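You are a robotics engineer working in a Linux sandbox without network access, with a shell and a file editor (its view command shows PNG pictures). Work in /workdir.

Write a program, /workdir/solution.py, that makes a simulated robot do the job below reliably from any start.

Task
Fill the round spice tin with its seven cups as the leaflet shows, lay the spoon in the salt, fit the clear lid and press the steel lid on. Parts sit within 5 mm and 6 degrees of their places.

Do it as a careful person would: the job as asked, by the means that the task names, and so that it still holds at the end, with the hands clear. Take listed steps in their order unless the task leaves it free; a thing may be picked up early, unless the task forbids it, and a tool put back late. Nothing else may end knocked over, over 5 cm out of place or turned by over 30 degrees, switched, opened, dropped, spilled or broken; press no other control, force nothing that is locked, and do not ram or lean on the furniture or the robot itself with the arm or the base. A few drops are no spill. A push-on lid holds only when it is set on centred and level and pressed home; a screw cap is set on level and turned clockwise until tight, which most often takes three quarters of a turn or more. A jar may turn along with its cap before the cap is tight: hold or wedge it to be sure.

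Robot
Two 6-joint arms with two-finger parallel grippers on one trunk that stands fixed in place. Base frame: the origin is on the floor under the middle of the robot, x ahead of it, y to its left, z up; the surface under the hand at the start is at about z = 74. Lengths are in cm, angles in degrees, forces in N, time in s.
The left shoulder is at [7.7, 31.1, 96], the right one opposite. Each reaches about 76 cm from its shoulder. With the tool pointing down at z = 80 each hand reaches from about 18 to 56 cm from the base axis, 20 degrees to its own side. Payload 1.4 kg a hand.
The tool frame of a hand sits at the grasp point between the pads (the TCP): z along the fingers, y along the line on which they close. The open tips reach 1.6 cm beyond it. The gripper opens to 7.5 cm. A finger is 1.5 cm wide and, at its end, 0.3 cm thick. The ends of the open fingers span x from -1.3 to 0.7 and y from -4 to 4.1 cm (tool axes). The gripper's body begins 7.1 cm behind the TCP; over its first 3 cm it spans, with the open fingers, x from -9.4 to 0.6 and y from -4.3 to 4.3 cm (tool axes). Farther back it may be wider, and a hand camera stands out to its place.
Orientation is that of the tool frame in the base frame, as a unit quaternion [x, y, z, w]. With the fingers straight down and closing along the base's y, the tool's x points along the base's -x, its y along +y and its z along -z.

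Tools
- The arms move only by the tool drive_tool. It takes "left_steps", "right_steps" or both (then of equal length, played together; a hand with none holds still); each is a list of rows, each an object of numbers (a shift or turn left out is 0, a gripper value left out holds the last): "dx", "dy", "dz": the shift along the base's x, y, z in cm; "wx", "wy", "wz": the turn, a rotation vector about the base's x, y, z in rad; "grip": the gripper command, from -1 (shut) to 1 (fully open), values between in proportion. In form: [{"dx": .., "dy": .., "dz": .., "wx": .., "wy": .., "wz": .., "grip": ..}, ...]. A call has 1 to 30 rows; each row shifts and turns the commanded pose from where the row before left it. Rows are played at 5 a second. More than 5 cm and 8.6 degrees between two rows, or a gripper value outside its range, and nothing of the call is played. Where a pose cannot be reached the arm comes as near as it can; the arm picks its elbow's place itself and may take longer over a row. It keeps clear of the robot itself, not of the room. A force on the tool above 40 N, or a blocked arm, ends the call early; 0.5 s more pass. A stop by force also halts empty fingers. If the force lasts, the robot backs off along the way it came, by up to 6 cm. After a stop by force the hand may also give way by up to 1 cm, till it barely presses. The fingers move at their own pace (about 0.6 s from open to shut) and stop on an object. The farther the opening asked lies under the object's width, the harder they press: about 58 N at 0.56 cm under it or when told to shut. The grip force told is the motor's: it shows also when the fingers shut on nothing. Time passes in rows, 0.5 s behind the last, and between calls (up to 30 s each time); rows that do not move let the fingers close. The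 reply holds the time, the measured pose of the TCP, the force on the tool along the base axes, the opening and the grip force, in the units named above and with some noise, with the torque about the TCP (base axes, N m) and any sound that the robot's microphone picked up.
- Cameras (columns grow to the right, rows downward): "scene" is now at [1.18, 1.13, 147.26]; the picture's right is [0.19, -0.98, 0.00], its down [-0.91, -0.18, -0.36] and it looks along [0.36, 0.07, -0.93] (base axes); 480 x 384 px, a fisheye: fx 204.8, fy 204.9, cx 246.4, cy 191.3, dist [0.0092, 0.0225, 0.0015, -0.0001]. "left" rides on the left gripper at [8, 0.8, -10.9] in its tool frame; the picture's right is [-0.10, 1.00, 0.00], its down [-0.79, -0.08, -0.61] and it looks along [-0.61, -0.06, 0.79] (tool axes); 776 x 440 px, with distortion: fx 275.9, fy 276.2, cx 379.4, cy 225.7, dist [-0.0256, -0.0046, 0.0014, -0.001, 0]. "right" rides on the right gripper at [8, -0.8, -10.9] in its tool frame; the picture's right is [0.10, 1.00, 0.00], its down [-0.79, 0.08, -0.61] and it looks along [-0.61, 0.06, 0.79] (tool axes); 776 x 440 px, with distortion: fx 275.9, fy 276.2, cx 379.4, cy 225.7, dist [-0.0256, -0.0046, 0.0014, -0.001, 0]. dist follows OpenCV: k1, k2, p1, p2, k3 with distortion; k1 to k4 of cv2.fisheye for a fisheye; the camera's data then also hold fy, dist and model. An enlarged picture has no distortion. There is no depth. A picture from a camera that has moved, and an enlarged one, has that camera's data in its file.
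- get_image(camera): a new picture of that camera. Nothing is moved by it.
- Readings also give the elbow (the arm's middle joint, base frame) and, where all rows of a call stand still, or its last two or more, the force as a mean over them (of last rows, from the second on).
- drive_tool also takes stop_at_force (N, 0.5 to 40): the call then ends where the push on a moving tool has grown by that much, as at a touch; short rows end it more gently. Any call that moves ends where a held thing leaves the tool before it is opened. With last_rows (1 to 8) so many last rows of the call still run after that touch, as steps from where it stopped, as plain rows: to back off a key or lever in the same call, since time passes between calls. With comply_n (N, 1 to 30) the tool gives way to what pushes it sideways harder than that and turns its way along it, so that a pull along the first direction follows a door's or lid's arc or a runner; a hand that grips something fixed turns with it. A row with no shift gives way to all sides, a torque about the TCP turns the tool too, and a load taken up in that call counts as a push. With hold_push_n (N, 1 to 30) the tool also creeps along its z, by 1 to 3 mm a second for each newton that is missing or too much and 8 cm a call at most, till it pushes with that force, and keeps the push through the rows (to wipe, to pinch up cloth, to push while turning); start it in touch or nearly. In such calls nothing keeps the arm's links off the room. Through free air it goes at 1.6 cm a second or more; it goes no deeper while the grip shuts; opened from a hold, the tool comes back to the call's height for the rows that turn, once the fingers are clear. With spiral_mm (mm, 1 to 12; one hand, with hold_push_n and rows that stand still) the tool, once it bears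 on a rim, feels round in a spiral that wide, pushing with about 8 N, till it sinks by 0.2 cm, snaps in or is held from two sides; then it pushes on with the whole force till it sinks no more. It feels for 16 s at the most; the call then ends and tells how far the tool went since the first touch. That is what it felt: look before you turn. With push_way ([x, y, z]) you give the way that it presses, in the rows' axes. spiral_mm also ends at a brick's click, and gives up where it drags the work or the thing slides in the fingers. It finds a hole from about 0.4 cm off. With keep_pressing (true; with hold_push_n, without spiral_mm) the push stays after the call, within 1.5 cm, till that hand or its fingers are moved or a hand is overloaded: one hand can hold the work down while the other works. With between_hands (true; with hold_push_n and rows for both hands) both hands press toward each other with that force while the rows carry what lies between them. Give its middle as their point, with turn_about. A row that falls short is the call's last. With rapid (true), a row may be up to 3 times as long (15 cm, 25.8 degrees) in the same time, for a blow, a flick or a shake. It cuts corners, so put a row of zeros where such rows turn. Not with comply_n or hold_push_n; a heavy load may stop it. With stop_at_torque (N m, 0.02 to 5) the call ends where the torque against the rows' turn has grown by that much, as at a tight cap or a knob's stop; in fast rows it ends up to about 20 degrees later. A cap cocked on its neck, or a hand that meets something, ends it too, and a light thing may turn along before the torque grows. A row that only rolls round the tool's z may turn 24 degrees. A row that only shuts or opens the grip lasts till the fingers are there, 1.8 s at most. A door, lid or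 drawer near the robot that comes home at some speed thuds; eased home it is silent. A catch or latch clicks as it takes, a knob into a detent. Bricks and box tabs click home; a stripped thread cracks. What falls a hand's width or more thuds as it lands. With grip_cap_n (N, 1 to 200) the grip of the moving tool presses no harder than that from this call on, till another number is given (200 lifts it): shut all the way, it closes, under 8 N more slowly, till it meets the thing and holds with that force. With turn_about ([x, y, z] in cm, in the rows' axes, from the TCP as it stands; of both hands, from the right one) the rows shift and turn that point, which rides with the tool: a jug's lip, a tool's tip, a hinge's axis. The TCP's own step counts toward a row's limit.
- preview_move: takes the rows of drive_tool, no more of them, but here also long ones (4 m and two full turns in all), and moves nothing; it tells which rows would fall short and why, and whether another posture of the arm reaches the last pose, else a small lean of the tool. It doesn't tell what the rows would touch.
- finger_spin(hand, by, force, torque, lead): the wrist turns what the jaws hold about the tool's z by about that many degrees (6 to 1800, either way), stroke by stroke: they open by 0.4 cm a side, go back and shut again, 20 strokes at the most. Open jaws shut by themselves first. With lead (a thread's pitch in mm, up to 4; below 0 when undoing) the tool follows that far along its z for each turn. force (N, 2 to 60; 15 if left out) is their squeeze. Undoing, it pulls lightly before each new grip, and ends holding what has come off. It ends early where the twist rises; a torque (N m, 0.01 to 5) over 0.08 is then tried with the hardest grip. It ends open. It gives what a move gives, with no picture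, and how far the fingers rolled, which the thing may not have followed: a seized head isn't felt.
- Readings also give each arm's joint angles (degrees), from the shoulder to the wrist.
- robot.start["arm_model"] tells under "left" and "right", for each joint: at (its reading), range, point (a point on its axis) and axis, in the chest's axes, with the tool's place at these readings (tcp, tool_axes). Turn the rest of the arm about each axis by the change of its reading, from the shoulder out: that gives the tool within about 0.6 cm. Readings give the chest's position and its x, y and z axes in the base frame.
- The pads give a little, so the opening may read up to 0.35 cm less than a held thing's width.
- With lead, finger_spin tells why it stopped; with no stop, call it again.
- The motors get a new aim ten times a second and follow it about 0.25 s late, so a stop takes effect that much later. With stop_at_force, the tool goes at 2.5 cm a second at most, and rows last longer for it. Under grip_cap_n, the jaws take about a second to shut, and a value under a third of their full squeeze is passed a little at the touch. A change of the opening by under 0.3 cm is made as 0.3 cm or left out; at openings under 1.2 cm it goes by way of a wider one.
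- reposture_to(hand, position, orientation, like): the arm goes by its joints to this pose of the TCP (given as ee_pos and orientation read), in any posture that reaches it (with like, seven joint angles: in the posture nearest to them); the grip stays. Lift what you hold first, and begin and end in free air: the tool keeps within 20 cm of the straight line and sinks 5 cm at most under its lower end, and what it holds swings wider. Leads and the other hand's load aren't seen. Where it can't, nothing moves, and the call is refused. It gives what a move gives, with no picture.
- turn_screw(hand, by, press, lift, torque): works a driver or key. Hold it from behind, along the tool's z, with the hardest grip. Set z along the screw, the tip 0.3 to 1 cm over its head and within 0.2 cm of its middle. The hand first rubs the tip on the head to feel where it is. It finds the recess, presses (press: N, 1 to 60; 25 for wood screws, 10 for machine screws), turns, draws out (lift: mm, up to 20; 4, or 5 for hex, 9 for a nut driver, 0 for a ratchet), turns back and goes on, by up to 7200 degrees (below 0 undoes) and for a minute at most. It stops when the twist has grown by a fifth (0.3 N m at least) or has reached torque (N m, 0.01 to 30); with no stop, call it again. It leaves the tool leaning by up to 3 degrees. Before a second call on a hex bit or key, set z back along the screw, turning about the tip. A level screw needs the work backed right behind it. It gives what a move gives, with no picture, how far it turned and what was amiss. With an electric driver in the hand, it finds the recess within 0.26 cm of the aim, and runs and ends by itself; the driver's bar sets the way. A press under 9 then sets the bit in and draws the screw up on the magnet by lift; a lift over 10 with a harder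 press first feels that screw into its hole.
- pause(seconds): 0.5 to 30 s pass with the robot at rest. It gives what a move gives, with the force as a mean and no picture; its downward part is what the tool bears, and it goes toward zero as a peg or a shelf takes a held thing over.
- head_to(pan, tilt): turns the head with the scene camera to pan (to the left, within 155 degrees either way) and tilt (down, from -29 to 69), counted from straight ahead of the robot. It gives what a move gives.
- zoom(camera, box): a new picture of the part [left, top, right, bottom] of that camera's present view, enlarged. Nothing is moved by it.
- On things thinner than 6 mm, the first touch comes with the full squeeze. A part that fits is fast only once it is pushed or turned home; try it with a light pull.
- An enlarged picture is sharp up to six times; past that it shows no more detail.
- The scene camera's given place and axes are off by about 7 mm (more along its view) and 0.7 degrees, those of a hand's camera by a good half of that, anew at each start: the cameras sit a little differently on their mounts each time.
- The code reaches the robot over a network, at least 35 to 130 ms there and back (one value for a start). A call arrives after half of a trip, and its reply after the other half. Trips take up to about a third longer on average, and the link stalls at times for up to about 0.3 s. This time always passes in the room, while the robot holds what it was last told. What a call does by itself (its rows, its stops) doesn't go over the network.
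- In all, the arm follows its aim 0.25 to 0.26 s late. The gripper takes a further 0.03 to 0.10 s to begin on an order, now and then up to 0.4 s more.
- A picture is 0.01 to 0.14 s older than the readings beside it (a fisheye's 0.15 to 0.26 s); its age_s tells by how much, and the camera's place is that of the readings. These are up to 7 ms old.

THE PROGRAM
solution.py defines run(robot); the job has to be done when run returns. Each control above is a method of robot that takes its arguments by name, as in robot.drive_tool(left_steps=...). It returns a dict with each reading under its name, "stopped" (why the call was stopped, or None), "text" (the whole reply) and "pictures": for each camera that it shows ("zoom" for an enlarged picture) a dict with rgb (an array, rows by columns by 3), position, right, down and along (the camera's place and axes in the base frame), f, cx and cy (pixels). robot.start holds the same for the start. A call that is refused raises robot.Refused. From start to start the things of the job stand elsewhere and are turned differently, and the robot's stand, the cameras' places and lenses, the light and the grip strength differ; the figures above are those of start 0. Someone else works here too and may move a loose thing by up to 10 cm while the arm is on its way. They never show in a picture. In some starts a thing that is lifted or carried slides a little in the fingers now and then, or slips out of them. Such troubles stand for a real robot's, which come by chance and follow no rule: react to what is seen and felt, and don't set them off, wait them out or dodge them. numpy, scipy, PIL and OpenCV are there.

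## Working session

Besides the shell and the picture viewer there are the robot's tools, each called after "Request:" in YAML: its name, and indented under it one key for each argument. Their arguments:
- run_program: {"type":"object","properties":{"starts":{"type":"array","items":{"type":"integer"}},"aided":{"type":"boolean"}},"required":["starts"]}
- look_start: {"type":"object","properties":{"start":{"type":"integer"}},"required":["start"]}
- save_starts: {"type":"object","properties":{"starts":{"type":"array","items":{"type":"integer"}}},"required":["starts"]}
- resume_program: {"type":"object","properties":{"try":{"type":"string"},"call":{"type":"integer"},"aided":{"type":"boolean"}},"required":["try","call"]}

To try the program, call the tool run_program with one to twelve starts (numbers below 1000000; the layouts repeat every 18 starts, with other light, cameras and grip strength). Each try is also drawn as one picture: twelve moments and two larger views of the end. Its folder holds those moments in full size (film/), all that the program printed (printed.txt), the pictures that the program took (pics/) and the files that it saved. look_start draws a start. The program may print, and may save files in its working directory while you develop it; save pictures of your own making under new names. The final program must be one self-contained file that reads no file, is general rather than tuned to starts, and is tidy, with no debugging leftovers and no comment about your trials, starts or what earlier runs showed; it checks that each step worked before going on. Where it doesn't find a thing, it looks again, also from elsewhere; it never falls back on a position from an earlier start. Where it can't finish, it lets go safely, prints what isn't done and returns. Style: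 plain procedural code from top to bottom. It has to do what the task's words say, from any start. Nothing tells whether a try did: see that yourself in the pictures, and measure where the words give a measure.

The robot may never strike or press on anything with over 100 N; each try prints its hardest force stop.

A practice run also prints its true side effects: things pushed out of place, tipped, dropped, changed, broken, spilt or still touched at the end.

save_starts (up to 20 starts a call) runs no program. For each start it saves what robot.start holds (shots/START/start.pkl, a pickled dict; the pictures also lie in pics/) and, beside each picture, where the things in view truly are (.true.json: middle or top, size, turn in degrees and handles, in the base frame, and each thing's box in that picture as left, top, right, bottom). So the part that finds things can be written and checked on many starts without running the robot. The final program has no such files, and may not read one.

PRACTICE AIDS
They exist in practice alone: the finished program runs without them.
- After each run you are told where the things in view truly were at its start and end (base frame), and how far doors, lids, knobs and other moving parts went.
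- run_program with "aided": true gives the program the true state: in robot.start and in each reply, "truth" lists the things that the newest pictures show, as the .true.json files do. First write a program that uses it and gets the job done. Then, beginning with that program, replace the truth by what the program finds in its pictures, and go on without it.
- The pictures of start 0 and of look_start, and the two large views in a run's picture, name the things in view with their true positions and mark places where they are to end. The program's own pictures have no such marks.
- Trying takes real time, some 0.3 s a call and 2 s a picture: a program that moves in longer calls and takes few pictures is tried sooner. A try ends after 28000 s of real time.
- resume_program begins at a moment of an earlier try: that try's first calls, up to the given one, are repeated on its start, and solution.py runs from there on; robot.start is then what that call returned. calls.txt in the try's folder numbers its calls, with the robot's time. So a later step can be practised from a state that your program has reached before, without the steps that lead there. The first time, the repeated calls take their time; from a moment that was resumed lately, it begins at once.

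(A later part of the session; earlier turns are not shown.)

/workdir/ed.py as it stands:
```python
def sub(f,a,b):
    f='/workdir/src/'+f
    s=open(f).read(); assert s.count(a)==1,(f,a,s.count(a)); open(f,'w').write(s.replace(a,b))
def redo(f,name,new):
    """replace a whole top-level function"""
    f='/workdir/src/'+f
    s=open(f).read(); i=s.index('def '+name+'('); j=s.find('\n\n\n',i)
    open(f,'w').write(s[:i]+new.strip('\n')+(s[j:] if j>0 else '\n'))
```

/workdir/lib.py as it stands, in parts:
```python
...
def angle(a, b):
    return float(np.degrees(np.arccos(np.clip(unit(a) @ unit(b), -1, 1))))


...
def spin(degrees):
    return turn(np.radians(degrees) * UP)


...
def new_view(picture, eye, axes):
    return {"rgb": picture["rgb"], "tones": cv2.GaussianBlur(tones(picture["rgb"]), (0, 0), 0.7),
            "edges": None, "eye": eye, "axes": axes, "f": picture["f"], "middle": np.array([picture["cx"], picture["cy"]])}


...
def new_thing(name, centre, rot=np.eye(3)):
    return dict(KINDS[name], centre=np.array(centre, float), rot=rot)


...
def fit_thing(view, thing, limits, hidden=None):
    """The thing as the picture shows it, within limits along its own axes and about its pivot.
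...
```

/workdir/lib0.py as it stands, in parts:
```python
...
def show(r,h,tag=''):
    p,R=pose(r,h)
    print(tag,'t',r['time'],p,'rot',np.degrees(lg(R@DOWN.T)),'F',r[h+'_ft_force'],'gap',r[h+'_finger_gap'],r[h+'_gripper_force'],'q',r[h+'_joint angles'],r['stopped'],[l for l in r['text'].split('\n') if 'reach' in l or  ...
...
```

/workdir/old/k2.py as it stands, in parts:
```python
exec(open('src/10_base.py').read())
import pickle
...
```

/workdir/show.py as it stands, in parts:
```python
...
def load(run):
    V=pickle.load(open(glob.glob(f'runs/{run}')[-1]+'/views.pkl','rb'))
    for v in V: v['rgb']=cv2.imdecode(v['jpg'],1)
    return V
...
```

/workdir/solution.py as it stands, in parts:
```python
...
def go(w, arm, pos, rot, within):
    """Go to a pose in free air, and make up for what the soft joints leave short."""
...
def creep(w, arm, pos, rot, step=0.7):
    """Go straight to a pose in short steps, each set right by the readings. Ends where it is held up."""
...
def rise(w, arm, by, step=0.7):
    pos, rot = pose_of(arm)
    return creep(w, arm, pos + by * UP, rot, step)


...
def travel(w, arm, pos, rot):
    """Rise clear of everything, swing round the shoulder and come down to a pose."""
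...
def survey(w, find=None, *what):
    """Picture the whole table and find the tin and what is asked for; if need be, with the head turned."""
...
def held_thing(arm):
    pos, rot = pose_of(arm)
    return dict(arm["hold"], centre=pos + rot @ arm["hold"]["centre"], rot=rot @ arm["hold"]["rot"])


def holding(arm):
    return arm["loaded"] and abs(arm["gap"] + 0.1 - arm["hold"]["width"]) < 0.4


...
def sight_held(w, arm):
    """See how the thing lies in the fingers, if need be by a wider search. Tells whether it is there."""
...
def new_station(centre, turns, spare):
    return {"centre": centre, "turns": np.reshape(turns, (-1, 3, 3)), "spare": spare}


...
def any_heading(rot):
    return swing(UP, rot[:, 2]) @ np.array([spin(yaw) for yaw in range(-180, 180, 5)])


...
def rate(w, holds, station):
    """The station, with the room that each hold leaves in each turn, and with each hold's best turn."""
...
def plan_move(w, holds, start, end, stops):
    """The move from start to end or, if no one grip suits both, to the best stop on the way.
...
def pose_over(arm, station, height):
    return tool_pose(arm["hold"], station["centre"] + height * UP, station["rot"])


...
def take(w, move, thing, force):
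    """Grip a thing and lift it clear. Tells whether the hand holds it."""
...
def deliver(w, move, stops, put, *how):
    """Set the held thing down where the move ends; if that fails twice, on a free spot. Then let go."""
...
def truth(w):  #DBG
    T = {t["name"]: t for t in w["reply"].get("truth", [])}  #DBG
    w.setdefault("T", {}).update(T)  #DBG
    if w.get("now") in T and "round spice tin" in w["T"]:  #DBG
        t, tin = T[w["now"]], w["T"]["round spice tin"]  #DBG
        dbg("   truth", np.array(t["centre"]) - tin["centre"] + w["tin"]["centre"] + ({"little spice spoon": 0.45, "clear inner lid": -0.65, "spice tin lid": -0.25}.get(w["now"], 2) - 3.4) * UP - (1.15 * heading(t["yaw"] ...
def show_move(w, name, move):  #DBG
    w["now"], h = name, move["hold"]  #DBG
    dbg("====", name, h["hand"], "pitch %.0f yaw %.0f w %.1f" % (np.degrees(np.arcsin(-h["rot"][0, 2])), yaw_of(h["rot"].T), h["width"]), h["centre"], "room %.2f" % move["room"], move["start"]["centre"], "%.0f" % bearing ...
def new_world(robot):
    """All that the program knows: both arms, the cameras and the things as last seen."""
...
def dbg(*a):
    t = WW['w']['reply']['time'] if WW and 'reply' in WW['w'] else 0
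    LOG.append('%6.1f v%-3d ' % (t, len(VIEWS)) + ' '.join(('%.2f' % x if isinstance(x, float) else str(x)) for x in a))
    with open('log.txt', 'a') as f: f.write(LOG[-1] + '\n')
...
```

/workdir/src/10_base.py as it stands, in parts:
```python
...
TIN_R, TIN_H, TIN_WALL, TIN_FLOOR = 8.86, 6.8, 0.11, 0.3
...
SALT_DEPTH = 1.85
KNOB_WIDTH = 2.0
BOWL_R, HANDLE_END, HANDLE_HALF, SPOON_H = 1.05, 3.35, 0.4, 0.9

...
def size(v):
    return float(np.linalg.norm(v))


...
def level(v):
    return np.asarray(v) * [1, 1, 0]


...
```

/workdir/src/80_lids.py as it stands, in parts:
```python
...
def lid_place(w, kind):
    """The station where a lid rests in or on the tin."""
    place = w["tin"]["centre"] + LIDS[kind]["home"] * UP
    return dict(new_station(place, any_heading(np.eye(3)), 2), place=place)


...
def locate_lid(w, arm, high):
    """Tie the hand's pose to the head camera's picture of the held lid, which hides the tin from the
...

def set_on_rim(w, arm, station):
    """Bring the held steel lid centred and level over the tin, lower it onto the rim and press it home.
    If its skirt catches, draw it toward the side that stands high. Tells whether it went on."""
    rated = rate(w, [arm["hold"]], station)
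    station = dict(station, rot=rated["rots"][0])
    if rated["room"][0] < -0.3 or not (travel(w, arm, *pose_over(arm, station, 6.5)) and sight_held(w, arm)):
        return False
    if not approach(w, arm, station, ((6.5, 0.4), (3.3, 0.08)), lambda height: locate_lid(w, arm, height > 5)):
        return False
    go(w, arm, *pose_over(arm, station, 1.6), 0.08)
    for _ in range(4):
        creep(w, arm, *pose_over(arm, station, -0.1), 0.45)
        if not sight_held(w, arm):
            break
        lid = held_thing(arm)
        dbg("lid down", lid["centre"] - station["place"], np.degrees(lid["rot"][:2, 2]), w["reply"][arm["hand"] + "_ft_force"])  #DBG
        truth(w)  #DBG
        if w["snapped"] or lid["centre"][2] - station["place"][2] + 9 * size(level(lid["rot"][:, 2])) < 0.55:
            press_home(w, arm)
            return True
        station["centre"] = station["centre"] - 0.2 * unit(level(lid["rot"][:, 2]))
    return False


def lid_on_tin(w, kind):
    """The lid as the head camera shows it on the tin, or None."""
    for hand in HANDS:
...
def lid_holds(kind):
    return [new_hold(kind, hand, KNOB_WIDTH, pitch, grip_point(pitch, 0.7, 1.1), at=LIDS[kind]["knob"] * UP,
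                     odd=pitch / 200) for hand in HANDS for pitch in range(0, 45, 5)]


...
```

```bash
cd /workdir && cat src/25_survey.py; ls x*.py | tr '\n' ' '
```

```text
# ---------------------------------------------------------------- the head camera

def scene_view(w, points):
    head = w["lens"]["scene"]
    picture = zoom_on(w, "scene", head["position"], camera_axes(head), points)
    view = new_view(picture, picture["position"] - w["head_error"], camera_axes(picture))
    keep(view)  #DBG
    return view


def plan_view(eye, views):
    """The whole table, as a camera at the head's place would show it looking straight down."""
    x, y = np.mgrid[SURVEY_X[1]:SURVEY_X[0]:-0.09, SURVEY_Y[1]:SURVEY_Y[0]:-0.09]
    points, rgb = np.stack([x, y, 0 * x + 77], -1), np.zeros(x.shape + (3,), np.uint8)
    inmost = np.full(x.shape, -1e9)
    for view in views:
        px = project(view, points)
        inside = np.minimum(px, np.array(view["rgb"].shape[1::-1]) - px).min(-1)
        rgb[inside > inmost] = sample(view["rgb"], px)[inside > inmost]
        inmost = np.maximum(inside, inmost)
    picture = {"rgb": rgb, "f": (eye[2] - 77) / 0.09,
               "cx": (SURVEY_Y[1] - eye[1]) / 0.09, "cy": (SURVEY_X[1] - eye[0]) / 0.09}
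    return new_view(picture, eye, -np.eye(3)[[1, 0, 2]])


def at_height(view, px, z):
    """The point at this height that a pixel shows."""
    ray = np.r_[(px - view["middle"]) / view["f"], 1] @ view["axes"]
    return view["eye"] + ray * (z - view["eye"][2]) / ray[2]


def peaks(score, count, apart):
    """The pixels where a map is highest, one from each hill."""
    score, found = score.copy(), []
    for _ in range(count):
        found.append(np.unravel_index(score.argmax(), score.shape)[::-1])
        cv2.circle(score, [int(v) for v in found[-1]], apart, -9, -1)
    return np.array(found)


def likely_places(plan, kind, z, count, yaws=(0,)):
    """Where in the plan view a thing's outline, in one of these headings, meets most edges."""
    maps, middle, scores = widened(edge_maps(plan), 3), np.array([45, 10, z]), []
    maps = maps - 0.5 * np.array([cv2.blur(m, (21, 21)) for m in maps])
    pad = np.pad(maps, ((0, 0), (130, 130), (130, 130)))
    for yaw in yaws:
        outline = outline_of(new_thing(kind, middle, spin(yaw)))
        points, _, across = edges_of(plan, outline[::max(len(outline) // 40, 1)] * [[1], [1], [0]])
        spots = np.round((project(plan, points) - project(plan, middle)) / 2).astype(int) + 130
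        scores.append(sum(pad[way, v:v + maps.shape[1], u:u + maps.shape[2]]
                          for way, (u, v) in zip(way_of(across), spots)))
    return [new_thing(kind, at_height(plan, 2 * np.array([u, v]), z), spin(yaws[np.argmax([s[v, u] for s in scores])]))
            for u, v in peaks(np.max(scores, 0), count, 18)]


def slid_to(view, thing, z):
    """The thing, moved along the line of sight to this height."""
    return dict(thing, centre=at_height(view, project(view, thing["centre"]), z))


def tone_round(view, thing, radii):
    return tone_at(view, np.concatenate([circle(thing["centre"], thing["rot"][:, 2], r, 24) for r in radii]))


def on_wood(view, thing, radii):
    return tone_round(view, thing, radii)[1] < WOOD


def best_fit(view, guesses, limits, least):
    best = max((fit_thing(view, guess, limits) for guess in guesses), key=lambda t: t["cover"], default=None)
    return best if best and best["cover"] > least else None


def apart(a, b):
    return size(level(a - b))


def in_tin(w, place):
    return apart(place, w["tin"]["centre"]) < TIN_R


def beyond_board(w, places):
    """How far places lie outside the board's edge; below 0 they are on it."""
    return np.abs((places - w["board"]["centre"]) @ w["board"]["rot"][:, :2]).max(-1) - BOARD_HALF


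def ground_at(w, place):
    return TABLE_Z + BOARD_H * (beyond_board(w, place) < 0)


def bare_spots(w, plan):
    """Spots on the board, and on the table from its near corner to the tin, that show bare wood."""
    board, steps = w["board"], np.linspace(-1, 1, 5) * (BOARD_HALF - 4.5)
    tin_y = (w["tin"]["centre"] - board["centre"]) @ board["rot"][:, 1]
    spots = [[x, y, 0] for x in steps for y in steps]
    spots += [[1 - BOARD_HALF, y * np.sign(tin_y), -BOARD_H] for y in np.arange(BOARD_HALF + 5, abs(tin_y) + 5, 4)]
    spots = board["centre"] + spots @ board["rot"].T
    woods = [sample(plan["tones"], project(plan, circle(spot, UP, 3.6, 24))[None])[0, :, 1] < WOOD for spot in spots]
    return [spot for spot, wood in zip(spots, woods) if wood.mean() > 0.8]


def find_tin(w, plan):
    """Find the tin and the board; the tin's known height also tells how high the camera is."""
    guesses = [guess for guess in likely_places(plan, "tin", TABLE_Z + TIN_H, 3)
               if "tin" not in w or apart(guess["centre"], w["tin"]["centre"]) < 13]
    tin = best_fit(plan, guesses, (1, 1, 2.5, 0, 0, 0), 0.45)
    if not tin:
        return False
    w["head_error"] = (tin["centre"][2] - TABLE_Z - TIN_H) * UP
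    plan["eye"] = plan["eye"] - w["head_error"]
    w["tin"] = dict(tin, centre=tin["centre"] - w["head_error"])
    guesses = [guess for guess in likely_places(plan, "board", TABLE_Z + BOARD_H, 3, range(-45, 45, 3))
               if on_wood(plan, guess, (4, 8, 12))]
    board = best_fit(plan, guesses[:1], (1, 1, 1, 0, 0, 3), 0.3)
    if board:
        w["board"] = slid_to(plan, board, TABLE_Z + BOARD_H)
        w["spots"] = bare_spots(w, plan)
    return bool(board)


def rim_in_sight(w, cup, eye):
    """As much of the rim of a cup in the tin as shows over the tin's wall."""
    rim, top = outline_of(cup), w["tin"]["centre"]
    passing = eye + (rim[:, 0] - eye) * (top[2] - eye[2]) / (cup["centre"][2] - eye[2])
    return rim[np.linalg.norm(passing - top, axis=1) < TIN_R - 0.3]


def standing(w, plan, cup):
    """A cup that was roughly found, set upright on its ground unless the picture shows that it leans."""
    if not in_tin(w, cup["centre"]):
        if tilt_of(cup) > 7:
            return slid_to(plan, cup, TABLE_Z + BOARD_H / 2 + CUP_H)
        return slid_to(plan, new_thing("cup", cup["centre"]), ground_at(w, cup["centre"]) + CUP_H)
    upright = slid_to(plan, new_thing("cup", cup["centre"]), TABLE_Z + TIN_FLOOR + CUP_H)
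    rim = moved(rim_in_sight(w, upright, plan["eye"]), np.eye(3), -upright["centre"])
    seen = fit_thing(plan, dict(upright, outline=rim), (0.8, 0.8, 0, 0, 0, 0))
    dbg("   standing", "%.2f %.2f %.0f" % (cup["cover"], seen["cover"], tilt_of(cup)), seen["centre"] - w["tin"]["centre"])  #DBG
    if tilt_of(cup) > 7 and seen["cover"] < cup["cover"] - 0.2:
        return slid_to(plan, cup, upright["centre"][2] + 1)
    return dict(seen, outline=cup["outline"])


def find_cups(w, plan):
    """Find the seven cups by their rims and tell them apart by the colours of their spices."""
    cups = [fit_thing(plan, guess, (0.7, 0.7, 1.2, 22, 22, 0)) for guess in likely_places(plan, "cup", 78.4, 16)
            if in_tin(w, guess["centre"]) or on_wood(plan, guess, (3.5, 4.2))]
    seen = np.array([tone_round(plan, cup, (0.6, 1.2, 1.7)) for cup in cups]).reshape(-1, 3)
    doubt, cast = np.array([max(0.6 - cup["cover"], 0) for cup in cups]), ZERO
    for _ in range(3):
        errors = seen - np.array([SPICE_TONES[name] for name in CUPS])[:, None]
        costs = np.linalg.norm((errors - cast) * [0.4, 1, 1.5], axis=-1) + doubt + 0.02 * np.arange(len(cups))
        names, chosen = linear_sum_assignment(costs)
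        cast = np.median(errors[names, chosen], 0)
    dbg("cups", costs[names, chosen], chosen, np.array([cups[k]["cover"] for k in chosen]), cast)  #DBG
    w["cups"] = {CUPS[name]: standing(w, plan, cups[k]) for name, k in zip(names, chosen) if costs[name, k] < 0.65}
    return len(w["cups"]) == len(CUPS)


def grey_patches(view, place, count):
    """Points at the height of a place where the picture has grey patches the size of the spoon's bowl."""
    scale = view["f"] / ((place - view["eye"]) @ view["axes"][2])
    blue = cv2.GaussianBlur(view["tones"][..., 1], (0, 0), 0.25 * scale)
    patches = cv2.morphologyEx(blue, cv2.MORPH_TOPHAT, np.ones((int(2.6 * scale) | 1,) * 2, np.uint8))
    patches = cv2.GaussianBlur(patches, (0, 0), 0.35 * scale)
    return [at_height(view, px, place[2]) for px in peaks(patches, count, int(1.5 * scale))]


def fit_spoon(view, bowls, yaws, depth):
    """The spoon with its bowl at one of these places, by its outline and by the grey within its bowl."""
    guesses = [new_thing("spoon", bowl, spin(yaw) @ turn([roll, 0, 0]))
               for bowl in bowls for yaw in yaws for roll in (-0.7, 0, 0.7)]
    spoons = [fit_thing(view, guess, (0.6, 0.6, depth, 24, 18, 18)) for guess in guesses]
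    for spoon in spoons:
        out = heading(np.linspace(45, 315, 24)) @ spoon["rot"].T
        inside, outside = sample(view["tones"], project(view, spoon["centre"] + [0.8 * out, 1.35 * out]))[..., 1]
        spoon["cover"] = 0.7 * spoon["cover"] + 0.3 * np.clip((inside - outside) / 0.3, 0, 1).mean()
    best = max(spoons, key=lambda spoon: spoon["cover"], default=None)
    return best if best and best["cover"] > 0.55 else None


def find_spoon(w, plan):
    """Find the spoon on the board or on the table round the board and the tin. A place where a hand's
    camera has looked for it in vain counts for less."""
    tin = w["tin"]["centre"]
    bowls = [bowl for bowl in grey_patches(plan, w["board"]["centre"] + 0.5 * UP, 90)
             if min(apart(bowl, tin), apart(at_height(plan, project(plan, bowl), tin[2]), tin)) > TIN_R + 0.8
             and (beyond_board(w, bowl) < 14 or apart(bowl, tin) < 24)
             and on_wood(plan, new_thing("spoon", bowl), (1.8, 2.4))
             and all(apart(bowl, cup["centre"]) > CUP_R + 2 for cup in w["cups"].values())]
    spoons = filter(None, (fit_spoon(plan, [bowl], range(0, 360, 30), 0.1) for bowl in bowls[:3]))
    w["spoon"] = max(spoons, default=None, key=lambda spoon: spoon["cover"] - 0.15 * sum(
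        apart(spoon["centre"], place) < 2 for place in w["no spoon"]))
    return bool(w["spoon"])


def find_lid(w, plan, kind):
    """Find a lid that lies outside the tin."""
    guesses = [guess for guess in likely_places(plan, kind, TABLE_Z + 0.5 + LIDS[kind]["top"], 4)
               if apart(guess["centre"], w["tin"]["centre"]) > 2 * TIN_R - 2]
    guesses = [guess for guess in guesses if has_knob(plan, guess, kind)]
    w[kind] = best_fit(plan, guesses, (1, 1, 1.5, 4, 4, 0), 0.5)
    return bool(w[kind])


def has_knob(view, lid, kind):
    knob = dict(lid, centre=lid["centre"] + 0.6 * LIDS[kind]["knob"] * UP)
    return tone_round(view, knob, (0.3, 0.6))[0] < tone_round(view, knob, (2.5, 3.5))[0] - 0.2


def survey(w, find=None, *what):
    """Picture the whole table and find the tin and what is asked for; if need be, with the head turned."""
    for hand in HANDS:
        park(w, w[hand])
    for pan, tilt in HEAD_POSES:
        if w["head"] != (pan, tilt):
            w["robot"].head_to(pan=pan, tilt=tilt)
            w["robot"].pause(seconds=0.5)
            w["head"], w["lens"]["scene"] = (pan, tilt), w["robot"].get_image(camera="scene")["pictures"]["scene"]
        w["head_error"] = ZERO
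        tiles = [scene_view(w, np.array([[x + a, y + b, 77.0] for a in (-1, 18, 37) for b in (-1, 18, 37)]))
                 for x in range(*SURVEY_X, 36) for y in range(*SURVEY_Y, 36)]
        del VIEWS[-8:]  #DBG
        plan = plan_view(tiles[0]["eye"], tiles)
        keep(plan)  #DBG
        if find_tin(w, plan) and (not find or find(w, plan, *what)):
            return True
        dbg("SURVEY FAILED")  #DBG
    return False
x1.py x10.py x2.py x3.py x4.py x5.py x6.py x7.py x8.py x9.py 
```

```bash
cd /workdir && for f in runs/02[5-9]_*/log.txt; do if grep -q "truth" $f && grep -q "lid down" $f; then echo $f; awk '/==== spice tin lid/{f=1} f' $f | grep -E -A1 "stage 3.30|lid down|PRESS 2" | grep -v "^--" | grep -v " go \|creep\|HEARD" | sed -E 's/ +/ /g' | cut -c1-130 | tail -6; grep "ON TIN" $f | tail -1; fi; done | head -80
```

```text
runs/025_start26/log.txt
1166.3 v191 stage 3.30 0.05 est [ 43.03 -10.79 84.47]
1166.3 v191 truth [ 43.06 -10.81 84.45] 0 -98.00 tin [42.0, -10.3, 77.4]
1173.3 v192 lid down [ 0. -0.03 -0.02] [-0.06 -0.12] [1.3, 2.0, -0.6]
1173.3 v192 truth [ 43.06 -10.81 81.25] 0 -99.00 tin [42.0, -10.3, 77.4]
1188.9 v192 PRESS 2 [-2.5, 0.2, 4.4] [ 0.05 -0.1 0.23]
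1188.9 v192 truth [ 43.06 -10.81 81.15] 0 -99.00 tin [42.0, -10.3, 77.4]
1206.7 v193 ON TIN 0.94 [-0.03  0.02 -0.09] 0.58 True
runs/025_start27/log.txt
1338.5 v200 stage 3.30 0.04 est [49.84 -6.96 84.45]
1338.5 v200 truth [49.76 -6.94 84.65] 0 -117.00 tin [48.5, -7.0, 77.4]
1347.2 v201 lid down [ 0.1 0.09 -0.08] [-0.16 0.32] [-5.4, -3.7, -0.9]
1347.2 v201 truth [49.86 -6.94 81.35] 0 -117.00 tin [48.5, -7.0, 77.4]
1362.7 v201 PRESS 2 [-6.6, -3.5, 4.5] [ 0.2 0.12 -0.17]
1362.7 v201 truth [49.86 -6.94 81.15] 0 -117.00 tin [48.6, -7.0, 77.4]
1381.2 v202 ON TIN 0.91 [ 0.12  0.07 -0.29] 0.16 True
runs/025_start40/log.txt
1296.2 v232 stage 3.30 0.10 est [43.13 -6.99 84.47]
1296.2 v232 truth [43.21 -7.01 84.45] 1 124.00 tin [43.5, -7.0, 77.4]
1306.5 v233 lid down [-0.04 -0.06 0.01] [-0. -0.08] [1.1, 1.4, 1.1]
1306.5 v233 truth [43.21 -7.01 81.25] 0 124.00 tin [43.5, -7.0, 77.4]
1322.3 v233 PRESS 2 [-4.3, -2.2, 6.0] [-0.03 -0.04 0.25]
1322.3 v233 truth [43.21 -7.01 81.15] 0 124.00 tin [43.5, -7.0, 77.4]
1339.5 v234 ON TIN 0.92 [-0.    0.04 -0.16] 0.17 True
runs/025_start41/log.txt
1897.8 v280 stage 3.30 0.08 est [ 50.87 -13.12 84.54]
1897.8 v280 truth [ 50.92 -13.2 84.45] 0 111.00 tin [51.4, -13.2, 77.4]
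1907.9 v281 lid down [0.06 0.04 0.01] [ 0.69 -0.14] [4.3, 2.9, 0.3]
1907.9 v281 truth [ 50.92 -13.2 81.25] 0 112.00 tin [51.4, -13.2, 77.4]
1923.5 v281 PRESS 2 [-8.0, -2.8, 4.9] [0.06 0.04 0.17]
1923.5 v281 truth [ 50.92 -13.2 81.15] 0 112.00 tin [51.4, -13.2, 77.4]
1940.3 v282 ON TIN 0.90 [-0.04  0.1  -0.04] 0.36 True
runs/028_start42/log.txt
1654.2 v258 stage 3.30 0.07 est [ 52. -24.78 84.62]
1654.2 v258 truth [ 52.16 -24.74 84.55] 0 -157.00 tin [51.7, -24.2, 77.4]
1660.8 v259 lid down [ 0.02 -0.1 0.07] [0.12 0.09] [0.8, -0.6, 1.7]
1660.8 v259 truth [ 52.06 -24.64 81.25] 0 -157.00 tin [51.7, -24.2, 77.4]
1676.4 v259 PRESS 2 [-4.7, -0.8, 4.4] [ 0. -0.03 0.31]
1676.4 v259 truth [ 51.96 -24.74 81.15] 0 -157.00 tin [51.8, -24.2, 77.4]
1691.9 v260 ON TIN 0.93 [-0.09  0.07 -0.04] 0.18 True
runs/028_start48/log.txt
1673.8 v232 stage 3.30 0.08 est [ 37.35 -24.94 84.44]
1673.8 v232 truth [ 37.3 -24.89 84.85] 1 125.00 tin [37.6, -24.4, 77.4]
1680.8 v233 lid down [-0. -0.09 -0.31] [-0.59 0.14] [-2.4, -0.2, -0.4]
1680.8 v233 truth [ 37.4 -24.89 81.35] 0 125.00 tin [37.6, -24.4, 77.4]
1696.5 v233 PRESS 2 [0.2, -0.3, 3.9] [ 0.11 -0.14 -0.17]
1696.5 v233 truth [ 37.4 -24.89 81.15] 0 125.00 tin [37.6, -24.4, 77.4]
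1712.0 v234 ON TIN 0.91 [ 0.   -0.05 -0.33] 0.52 True
runs/028_start56/log.txt
1637.9 v272 stage 3.30 0.09 est [53.61 -2.31 84.52]
1637.9 v272 truth [53.65 -2.32 84.55] 0 116.00 tin [53.5, -2.0, 77.4]
1646.8 v273 lid down [ 0.04 0.08 -0.05] [ 0.18 -0.13] [-1.7, -1.8, -1.2]
1646.8 v273 truth [53.55 -2.22 81.25] 0 116.00 tin [53.5, -2.0, 77.4]
1662.5 v273 PRESS 2 [1.7, 1.1, 4.9] [4.75 2.87 0.13]
1662.5 v273 truth [53.55 -2.22 81.15] 0 115.00 tin [58.3, 0.8, 77.4]
1681.0 v274 ON TIN 0.65 [2.74 2.69 1.98] 0.39 True
runs/029_start47/log.txt
 998.7 v184 lid down [0.02 0.04 0.86] [ 1.93 -0.38] [1.4, -0.3, 4.1]
 998.7 v184 truth [42.9 -8.05 81.85] 2 133.00 tin [42.2, -7.8, 77.4]
1001.9 v185 lid down [-0.13 -0.01 0.21] [ 0.14 -0.05] [-0.5, 0.0, 1.4]
1001.9 v185 truth [42.6 -7.95 81.25] 0 134.00 tin [42.2, -7.8, 77.4]
1015.0 v185 PRESS 2 [-3.1, -1.8, 4.8] [-0.17 0.01 0.53]
1015.0 v185 truth [42.5 -7.95 81.15] 0 133.00 tin [42.3, -7.8, 77.4]
1032.4 v186 ON TIN 0.93 [-0.15  0.02  0.02] 0.31 True
runs/029_start64/log.txt
1233.0 v194 stage 3.30 0.10 est [ 35.66 -14.7 84.4 ]
1233.0 v194 truth [ 35.67 -14.72 84.55] 1 122.00 tin [35.4, -14.4, 77.4]
1241.2 v195 lid down [ 0. 0.06 -0.14] [-0.01 -0.03] [-0.7, -0.4, -0.8]
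1241.2 v195 truth [ 35.57 -14.72 81.25] 0 122.00 tin [35.4, -14.4, 77.4]
1254.6 v195 PRESS 2 [-2.3, -0.7, 3.7] [0.03 0.14 0.1 ]
1254.6 v195 truth [ 35.57 -14.72 81.15] 0 122.00 tin [35.4, -14.4, 77.4]
1271.4 v196 ON TIN 0.92 [-0.08  0.03 -0.13] 0.43 True
runs/029_start66/log.txt
1168.9 v178 stage 3.30 0.07 est [ 37.04 -25.77 84.67]
1168.9 v178 truth [ 37.19 -25.85 84.55] 1 124.00 tin [37.9, -24.8, 77.4]
1176.9 v179 lid down [-0.04 0.08 -0. ] [0.15 0.01] [-0.1, -0.2, -0.2]
1176.9 v179 truth [ 36.99 -25.75 81.25] 0 125.00 tin [37.9, -24.8, 77.4]
1190.2 v179 PRESS 2 [-2.5, -0.2, 4.8] [-0.06 0.14 0.3 ]
1190.2 v179 truth [ 36.99 -25.75 81.15] 0 125.00 tin [37.9, -24.8, 77.4]
1205.2 v180 ON TIN 0.90 [-0.09  0.08 -0.01] 0.44 True
```

```bash
cd /workdir && for f in x7.py x8.py x9.py x10.py; do echo "## $f"; cat $f; done; grep -l spiral x*.py old/*/* 2>/dev/null; grep -rl "spiral" runs/*/calls.txt | head; grep -n "1299\.\|130[0-9]\.\|131[0-9]\.\|132[0-9]\." runs/030_start67/calls.txt | cut -c1-100 | head -40; grep -n "ON TIN\|====" runs/030_start67/log.txt | tail -5 | cut -c1-150
```

```text
## x7.py
def run(robot):
    w = new_world(robot)
    rng = np.random.default_rng(0)
    out = []
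    for hand in HANDS[::-1]:
        for h in HANDS: park(w, w[h])
        arm = w[hand]; side = np.sign(arm["shoulder"][1])
        travel(w, arm, np.array([40, 0, 92.]), tool_turn(-40 * side, 15))
        todo = [(np.array([24.4, -22.5 * side, 80.]), tool_turn(-71 * side, 20)), (np.array([26.3, -22.1 * side, 80.]), tool_turn(-70 * side, 20))]
        while len(todo) < (220 if hand == "right" else 120):
            p = np.array([rng.uniform(16, 46), rng.uniform(-35, 40) * -side, rng.uniform(76, 81)])
            r = tool_turn(bearing(p - arm["shoulder"]) + rng.uniform(-110, 110), rng.uniform(-20, 55))
            if inverse(arm, p, r)[1] > 6: todo.append((p, r))
        for p, r in todo:
            turnv = turn_vector(r @ arm["rot"].T)
            d = p - arm["pos"]
            rows = [dict(zip(("dx", "dy", "dz", "wx", "wy", "wz"), map(float, [d[0], d[1], d[2] + 6, *turnv]))), {"dz": -6.0}]
            try: text = robot.preview_move(**{hand + "_steps": rows})["text"]
            except robot.Refused as e: text = "REFUSED " + str(e)
            out.append((hand, p, r, text))
    pickle.dump(out, open("prev.pkl", "wb"))
    print(out[0][3][:500])
## x8.py
def tr(w, tag):
    r = w["robot"].get_image(camera="scene")
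    out = []
    for t in r.get("truth", []):
        if "tin" in t["name"] and "leaf" not in t["name"]: out += [t["centre"], t["tilt"]]
    dbg(tag, *out)
def run(robot):
    w = new_world(robot)
    w["head"], w["head_error"] = (-3, 56), ZERO
    for hand in HANDS:
        park(w, w[hand])
    w["tin"] = new_thing("tin", [38.5, -12.7, 80.8])
    w["board"] = new_thing("board", [45, 20, 74.8])
    lid = lid_on_tin(w, "steel lid")
    tr(w, "first")
    station = new_station(lid["centre"], any_heading(np.eye(3)), 3)
    move = plan_move(w, lid_holds("steel lid"), station, station, [])
    arm = w[move["hold"]["hand"]]
    show_move(w, "spice tin lid", move)
    reach_for(w, move, lid)
    set_gap(w, arm, 0, 45)
    arm["loaded"] = True
    tr(w, "gripped")
    pos, rot = pose_of(arm)
    rise(w, arm, 0.8, 0.3)
    rise(w, arm, 1.2, 0.3)
    for shift, tilt, low in ((0, 0, 0.1), (0, 0, -0.1), (0.15, 0, -0.1), (-0.15, 0, -0.1), (0.3, 0, -0.1), (0, 1.5, -0.1), (0, 3, -0.1), (0, 5, -0.1), (0, 0, -0.4)):
        dbg("=== TRY", shift, tilt, low)
        p, r = pos + [shift, 0, 0], turn([np.radians(tilt), 0, 0]) @ rot
        go(w, arm, p + 2 * UP, r, 0.05)
        tr(w, "above")
        creep(w, arm, p + low * UP, r, 0.45)
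        w["robot"].pause(seconds=2)
        tr(w, "down %s" % w["reply"][arm["hand"] + "_ft_force"])
        rise(w, arm, 0.8, 0.3)
        rise(w, arm, 1.2, 0.3)
        tr(w, "pulled %s" % w["reply"][arm["hand"] + "_ft_force"])
## x9.py
def run(robot):
    w = new_world(robot)
    for hand in HANDS:
        park(w, w[hand])
    out = []
    rng = np.random.default_rng(1)
    for hand in HANDS:
        arm = w[hand]
        side = np.sign(arm["shoulder"][1])
        travel(w, arm, np.array([28, 2.0, 90]), tool_turn(-50 * side, 0))
        for gap in (2.6,):
            set_gap(w, arm, gap)
            n = 0
            while n < 220:
                rot = tool_turn(rng.uniform(-180, 180), rng.uniform(-30, 50)) @ turn([rng.normal() * 0.08, 0, 0])
                pos = np.array([rng.uniform(17, 25), rng.uniform(-9, 6), 76.0])
                P = pos + np.r_[finger_points(gap), BODY_POINTS] @ rot.T
                d = distance_to(P[None, :, 0] - 15, P[None, :, 2] - 86)[0]
                if inverse(arm, pos, rot)[1] < 8 or not -1 < d < 4.5:
                    continue
                n += 1
                mid = spin(bearing(pos - arm["shoulder"]) + wrap(yaw_of(rot) - bearing(pos - arm["shoulder"])) / 2) @ tool_turn(0, 0)
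                path = [(arm["pos"], arm["rot"]), (arm["pos"], mid), (pos + [7, 0, 8], rot), (pos + [7, 0, 0], rot), (pos, rot)]
                rows = [dict(zip(("dx", "dy", "dz", "wx", "wy", "wz"), np.r_[b[0] - a[0], turn_vector(b[1] @ a[1].T)].tolist())) for a, b in zip(path, path[1:])]
                r = robot.preview_move(**{hand + "_steps": rows})
                out.append((hand, gap, pos, rot, d, r["text"]))
        park(w, arm)
    pickle.dump(out, open("prev.pkl", "wb"))
    for o in out[:3]: print(o[4], o[5][:400])
## x10.py
_fa = first_astray
def first_astray(w):
    name = _fa(w)
    if sum(w["slides"].values()) < 3 and sum(in_tin(w, c["centre"]) for c in w["cups"].values()) == 7:
        return name or max(CUPS, key=lambda n: apart(w["cups"][n]["centre"], place_of(w, n)) - w["slides"][n])
    return name
old/src_v3/80_lids.py
1056:1056 1299.7 s drive_tool
1057:1057 1300.6 s drive_tool
1058:1058 1301.6 s drive_tool
1059:1059 1301.6 s zoom
1060:1060 1302.9 s drive_tool
1061:1061 1303.0 s zoom
1062:1062 1304.3 s drive_tool
1063:1063 1305.2 s drive_tool
1064:1064 1306.2 s drive_tool
1065:1065 1307.1 s drive_tool
1066:1066 1308.1 s drive_tool
1067:1067 1308.1 s zoom
1068:1068 1309.4 s drive_tool
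1069:1069 1309.5 s zoom
1070:1070 1310.8 s drive_tool
1071:1071 1312.9 s drive_tool
1072:1072 1313.9 s drive_tool
1073:1073 1314.8 s drive_tool
1074:1074 1315.8 s drive_tool
1075:1075 1316.9 s drive_tool
1076:1076 1318.1 s drive_tool
1077:1077 1319.2 s drive_tool
1078:1078 1325.8 s drive_tool
1079:1079 1327.2 s drive_tool
1080:1080 1328.9 s drive_tool
1081:1081 1329.0 s zoom
1082:1082 1329.2 s zoom
1083:1083 1329.2 s zoom
1084:1084 1329.3 s zoom
1085:1085 1329.3 s zoom
1086:1086 1329.4 s zoom
1087:1087 1329.4 s zoom
1088:1088 1329.5 s zoom
1089:1089 1329.5 s zoom
1075:1328.9 v220 ON TIN 0.71 [-0.39 -0.05  0.36] 0.90 True
1076:1328.9 v221 ==== spice tin lid right pitch 20 yaw 0 w 2.0 [0.22 0.   2.21] room 0.60 [ 52.59 -31.22  75.69] 0 -> [ 52.41 -10.82  81.25] 20 TIN
1204:1465.2 v244 ON TIN 0.62 [-0.17  0.02 -0.15] 1.08 False
1205:1465.2 v245 ==== spice tin lid right pitch 20 yaw 0 w 2.0 [0.22 0.   2.21] room 0.60 [ 53.   -30.64  75.89] 0 -> [ 52.52 -10.8   81.25] 20 TIN
1275:1560.6 v257 ON TIN 0.90 [-0.32  0.1   0.27] 0.78 True
```

```bash
cd /workdir && grep -n -B8 -A12 spiral old/src_v3/80_lids.py; cat build.py; grep -h "ON TIN" runs/030_*/log.txt runs/029_*/log.txt | sed -E 's/ +/ /g'
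```

```text
27-    rated = rate(w, [arm["hold"]], station)
28-    station = dict(station, rot=rated["rots"][0])
29-    on_rim = LIDS[kind]["top"] - LIDS[kind]["home"]
30-    if rated["room"][0] < -0.3 or not travel(w, arm, *pose_over(arm, station, on_rim + 5.5)):
31-        return False
32-    if not approach(w, arm, station, ((on_rim + 5.5, 0.5), (on_rim + 0.8, 0.08)), lambda height: locate_lid(w, arm, height)):
33-        return False
34-    if kind == "steel lid":
35:        push_down(w, arm, 28, 30, spiral_mm=4)
36-        dbg(w["reply"]["text"].replace("\n", "|"))  #DBG
37-    else:
38-        creep(w, arm, *pose_over(arm, station, -0.1), 0.5)
39-    dbg("lid down", held_thing(arm)["centre"] - station["place"], tilt_of(held_thing(arm)))  #DBG
40-    truth(w)  #DBG
41-    return held_thing(arm)["centre"][2] - station["place"][2] < (9 if kind == "steel lid" else 1.0)
42-
43-
44-def lid_on_tin(w, kind):
45-    """The lid as the head camera shows it on the tin, or None."""
46-    for hand in HANDS:
47-        park(w, w[hand])
import sys,glob,re
final='--final' in sys.argv
extra=[a for a in sys.argv[1:] if a.endswith('.py')]
s=''.join(open(f).read() for f in sorted(glob.glob('src/*.py')))
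if final:
    s='\n'.join(l for l in s.split('\n') if '#DBG' not in l)
else:
    s+=''.join('\n\n'+open(f).read() for f in extra)
    s=s.replace('def run(robot):','def real_run(robot):')+'\n\n'+open('src/05_dbg.txt').read()
open('lib.py' if '--lib' in sys.argv else 'solution.py','w').write(s)
1242.8 v181 ON TIN 0.71 [-0.28 0.12 0.28] 0.40 True
1323.7 v191 ON TIN 0.93 [-0.15 0.1 0.03] 0.84 True
 842.6 v168 ON TIN 0.80 [0.01 0.01 0.09] 0.55 True
 888.6 v174 ON TIN 0.67 [ 0.78 -0.05 -1.44] 1.02 False
 972.7 v186 ON TIN 0.89 [-0.08 0.01 -0.09] 0.33 True
1332.9 v194 ON TIN 0.75 [-0.13 0.05 0.08] 0.54 True
1429.1 v207 ON TIN 0.87 [-0.08 0.05 -0.12] 0.49 True
1142.1 v182 ON TIN 0.70 [-0.05 -0.02 0.07] 0.70 True
1222.8 v193 ON TIN 0.91 [ 0.03 0.02 -0.26] 0.29 True
1329.3 v198 ON TIN 0.72 [ 0.07 0.07 -0. ] 0.09 True
1425.5 v211 ON TIN 0.92 [ 0.06 0.04 -0.26] 0.33 True
1328.9 v220 ON TIN 0.71 [-0.39 -0.05 0.36] 0.90 True
1465.2 v244 ON TIN 0.62 [-0.17 0.02 -0.15] 1.08 False
1560.6 v257 ON TIN 0.90 [-0.32 0.1 0.27] 0.78 True
1137.0 v189 ON TIN 0.70 [0.01 0.01 0.02] 0.48 True
1225.8 v202 ON TIN 0.89 [-0.13 0.03 -0.04] 0.32 True
1241.0 v186 ON TIN 0.70 [-0.1 -0.04 0.06] 0.60 True
1319.1 v196 ON TIN 0.92 [-0.01 0.04 -0.17] 0.25 True
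 933.6 v171 ON TIN 0.79 [-0.16 0.04 0.24] 0.87 True
1032.4 v186 ON TIN 0.93 [-0.15 0.02 0.02] 0.31 True
1179.6 v184 ON TIN 0.78 [0. 0.06 0.11] 0.66 True
1271.4 v196 ON TIN 0.92 [-0.08 0.03 -0.13] 0.43 True
1118.1 v168 ON TIN 0.76 [-0.01 0.04 0.15] 0.62 True
1205.2 v180 ON TIN 0.90 [-0.09 0.08 -0.01] 0.44 True
```

```bash
cd /workdir && python3 build.py --lib && cat > t46.py <<'E'
from lib import *
import lib, show
V = show.load('030_start67')
def view(i):
    v = V[i-1]
    return new_view({"rgb": v['rgb'], "f": v['f'], "cx": v['middle'][0], "cy": v['middle'][1]}, v['eye'], v['axes'])
v = view(226)
lid = fit_thing(v, new_thing("steel lid", [52.4,-10.8,87.8], spin(200)), (0.8,0.8,0.8,5,5,0))
print(lid['cover'], lid['centre'])
c, r = v['axes'] @ (lid['centre']-v['eye']), v['axes'] @ lid['rot']
for i in (229,230,231,232,234,239,240,241,242):
    v = view(i)
    prior = dict(lid, centre=v['eye']+c@v['axes'], rot=v['axes'].T@r)
    out=[]
    for lim in ((0.8,0.4,0.8,5,10,0),(0.3,0.2,0.3,3,4,0),(0.1,0.1,0.1,1,1,0)):
        s = fit_thing(v, prior, lim)
        out += ['%.2f'%s['cover'], s['centre']-prior['centre'], '%.1f |'%angle(s['rot'][:,2],prior['rot'][:,2])]
    print(i,*out)
E
python3 t46.py
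```

```text
0.7516189217567444 [ 52.4  -10.83  87.91]
229 0.64 [-0.44 -0.17  0.08] 1.6 | 0.50 [-0.41 -0.02  0.01] 1.0 | 0.55 [-0.04  0.    0.01] 1.4 |
230 0.66 [-0.46 -0.16  0.07] 3.1 | 0.73 [-0.07  0.01 -0.02] 3.6 | 0.44 [-0.1   0.03  0.03] 1.8 |
231 0.65 [-0.48 -0.13  0.05] 4.4 | 0.73 [-0.08  0.03 -0.04] 4.7 | 0.32 [-0.01  0.01  0.04] 1.6 |
232 0.64 [-0.52 -0.1  -0.03] 7.7 | 0.39 [-0.11  0.06  0.15] 6.4 | 0.23 [-0.05  0.05 -0.05] 0.6 |
234 0.70 [-0.07  0.05 -0.14] 6.8 | 0.40 [-0.09  0.08  0.04] 5.2 | 0.21 [0.03 0.   0.1 ] 0.3 |
239 0.73 [-0.08  0.05 -0.13] 7.2 | 0.44 [-0.12  0.01  0.11] 5.7 | 0.24 [-0.03  0.03  0.05] 0.7 |
240 0.64 [-0.5  -0.08 -0.06] 7.7 | 0.38 [-0.13  0.07  0.14] 5.4 | 0.22 [-0.02  0.04  0.02] 0.8 |
241 0.51 [-0.44  0.13 -0.17] 8.4 | 0.30 [-0.21  0.09 -0.23] 3.9 | 0.17 [-0.03  0.04  0.01] 0.3 |
242 0.46 [-0.59 -0.13 -0.5 ] 8.0 | 0.25 [-0.25  0.15  0.06] 3.6 | 0.18 [0.04 0.02 0.01] 0.8 |
```

```bash
cd /workdir && cp -r src old/src_v8 && python3 - <<'E'
from ed import *
redo('80_lids.py','set_on_rim','''def set_on_rim(w, arm, station):
    """Bring the held steel lid centred and level over the tin, lower it and press it home. If its skirt
    catches on the rim, that tells its height, and so how far it is off. Tells whether it went on."""
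    rated = rate(w, [arm["hold"]], station)
    station = dict(station, rot=rated["rots"][0])
    if rated["room"][0] < -0.3 or not (travel(w, arm, *pose_over(arm, station, 6.5)) and sight_held(w, arm)):
        return False
    if not approach(w, arm, station, ((6.5, 0.4), (3.3, 0.08)), lambda height: locate_lid(w, arm, height > 5)):
        return False
    for _ in range(4):
        go(w, arm, *pose_over(arm, station, 1.5), 0.08)
        truth(w)  #DBG
        creep(w, arm, *pose_over(arm, station, -0.1), 0.45)
        if not locate_lid(w, arm, False):
            break
        lid = held_thing(arm)
        highest = lid["centre"][2] - station["place"][2] + TIN_R * size(level(lid["rot"][:, 2]))
        dbg("lid down", lid["centre"] - station["place"], np.degrees(lid["rot"][:2, 2]), highest, w["reply"][arm["hand"] + "_ft_force"])  #DBG
        truth(w)  #DBG
        if w["snapped"] or highest < 0.6 * SKIRT_OVER:
            press_home(w, arm)
            return True
        sight = lid["centre"] - w["lens"]["scene"]["position"]
        arm["offset"] = arm["offset"] + (SKIRT_OVER - highest) * sight / sight[2]
    return False
''')
sub('10_base.py','KNOB_WIDTH = 2.0\n','KNOB_WIDTH, SKIRT_OVER = 2.0, 0.9\n')
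E
cat > x11.py <<'E'
_ap = approach
BIASES = [[0.45, 0, 0], [-0.45, 0, 0], [0, 0.45, 0], [0, -0.45, 0], [0.6, 0.3, 0], [0,0,0]]
def approach(w, arm, station, stages, look):
    ok = _ap(w, arm, station, stages, look)
    if ok and arm["loaded"] and BIASES:
        dbg("==== BIAS", BIASES[0])
        arm["offset"] = arm["offset"] - np.array(BIASES.pop(0))
    return ok
def press_home(w, arm):
    dbg("WOULD PRESS")
_sr = set_on_rim
def many(w, arm, station):
    while BIASES:
        ok = _sr(w, arm, station)
        dbg("RESULT", ok, w["snapped"])
        if w["snapped"] or not BIASES or not holding(arm): break
        rise(w, arm, 1.5, 0.5); rise(w, arm, 3, 1.5)
    return True
def run(robot):
    w = new_world(robot)
    survey(w, find_lid, "steel lid")
    lid = w["steel lid"]
    move = plan_move(w, lid_holds("steel lid"), new_station(lid["centre"], any_heading(lid["rot"]), 3), lid_place(w, "steel lid"), [])
    show_move(w, "spice tin lid", move)
    take(w, move, lid, 45)
    deliver(w, move, [], many)
    lid_on_tin(w, "steel lid")
E
python3 build.py x11.py && grep -n "def real_run\|def run" solution.py
```

```text
1645:def real_run(robot):
1678:def real_run(robot):
1715:def run(robot):
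```

Request:
resume_program:
  try: "030_start67"
  call: 1080
  aided: true

```text
start 67: the program ran to its end; ended at 1621 s after 287 calls; force stops 0; side effects: none; picture: runs/031_start67/film.png
truly, at the start (base frame, cm): round spice tin middle [53.5, -12.0, 77.4], turned -90.0 degrees; salt cup middle [57.2, 10.1, 76.8], turned -67.0 degrees; turmeric cup middle [45.0, 15.7, 76.8], turned -110.0 degrees; chilli cup middle [58.7, 21.1, 76.8], turned 94.0 degrees; fennel cup middle [66.6, 14.2, 76.3], turned -4.0 degrees; mustard cup middle [38.7, 24.7, 76.8], turned 64.0 degrees; coriander cup middle [49.5, 32.6, 76.4], turned 10.0 degrees; cumin cup middle [69.8, 24.5, 76.0], turned -133.0 degrees; little spice spoon middle [41.0, 2.3, 74.8], turned 41.0 degrees; clear inner lid middle [41.5, -59.7, 75.5], turned -74.0 degrees; spice tin lid middle [54.0, -32.4, 76.1], turned -91.0 degrees; square beech board middle [50.0, 16.5, 74.4], turned -90.0 degrees; grey drying mat middle [52.2, -43.2, 74.2], turned -92.0 degrees
truly, at the end (base frame, cm): round spice tin middle [53.7, -12.0, 77.4], turned -90.0 degrees; spice tin lid middle [53.8, -12.0, 81.5], turned -71.0 degrees; grey drying mat middle [52.2, -43.2, 74.2], turned -92.0 degrees
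```

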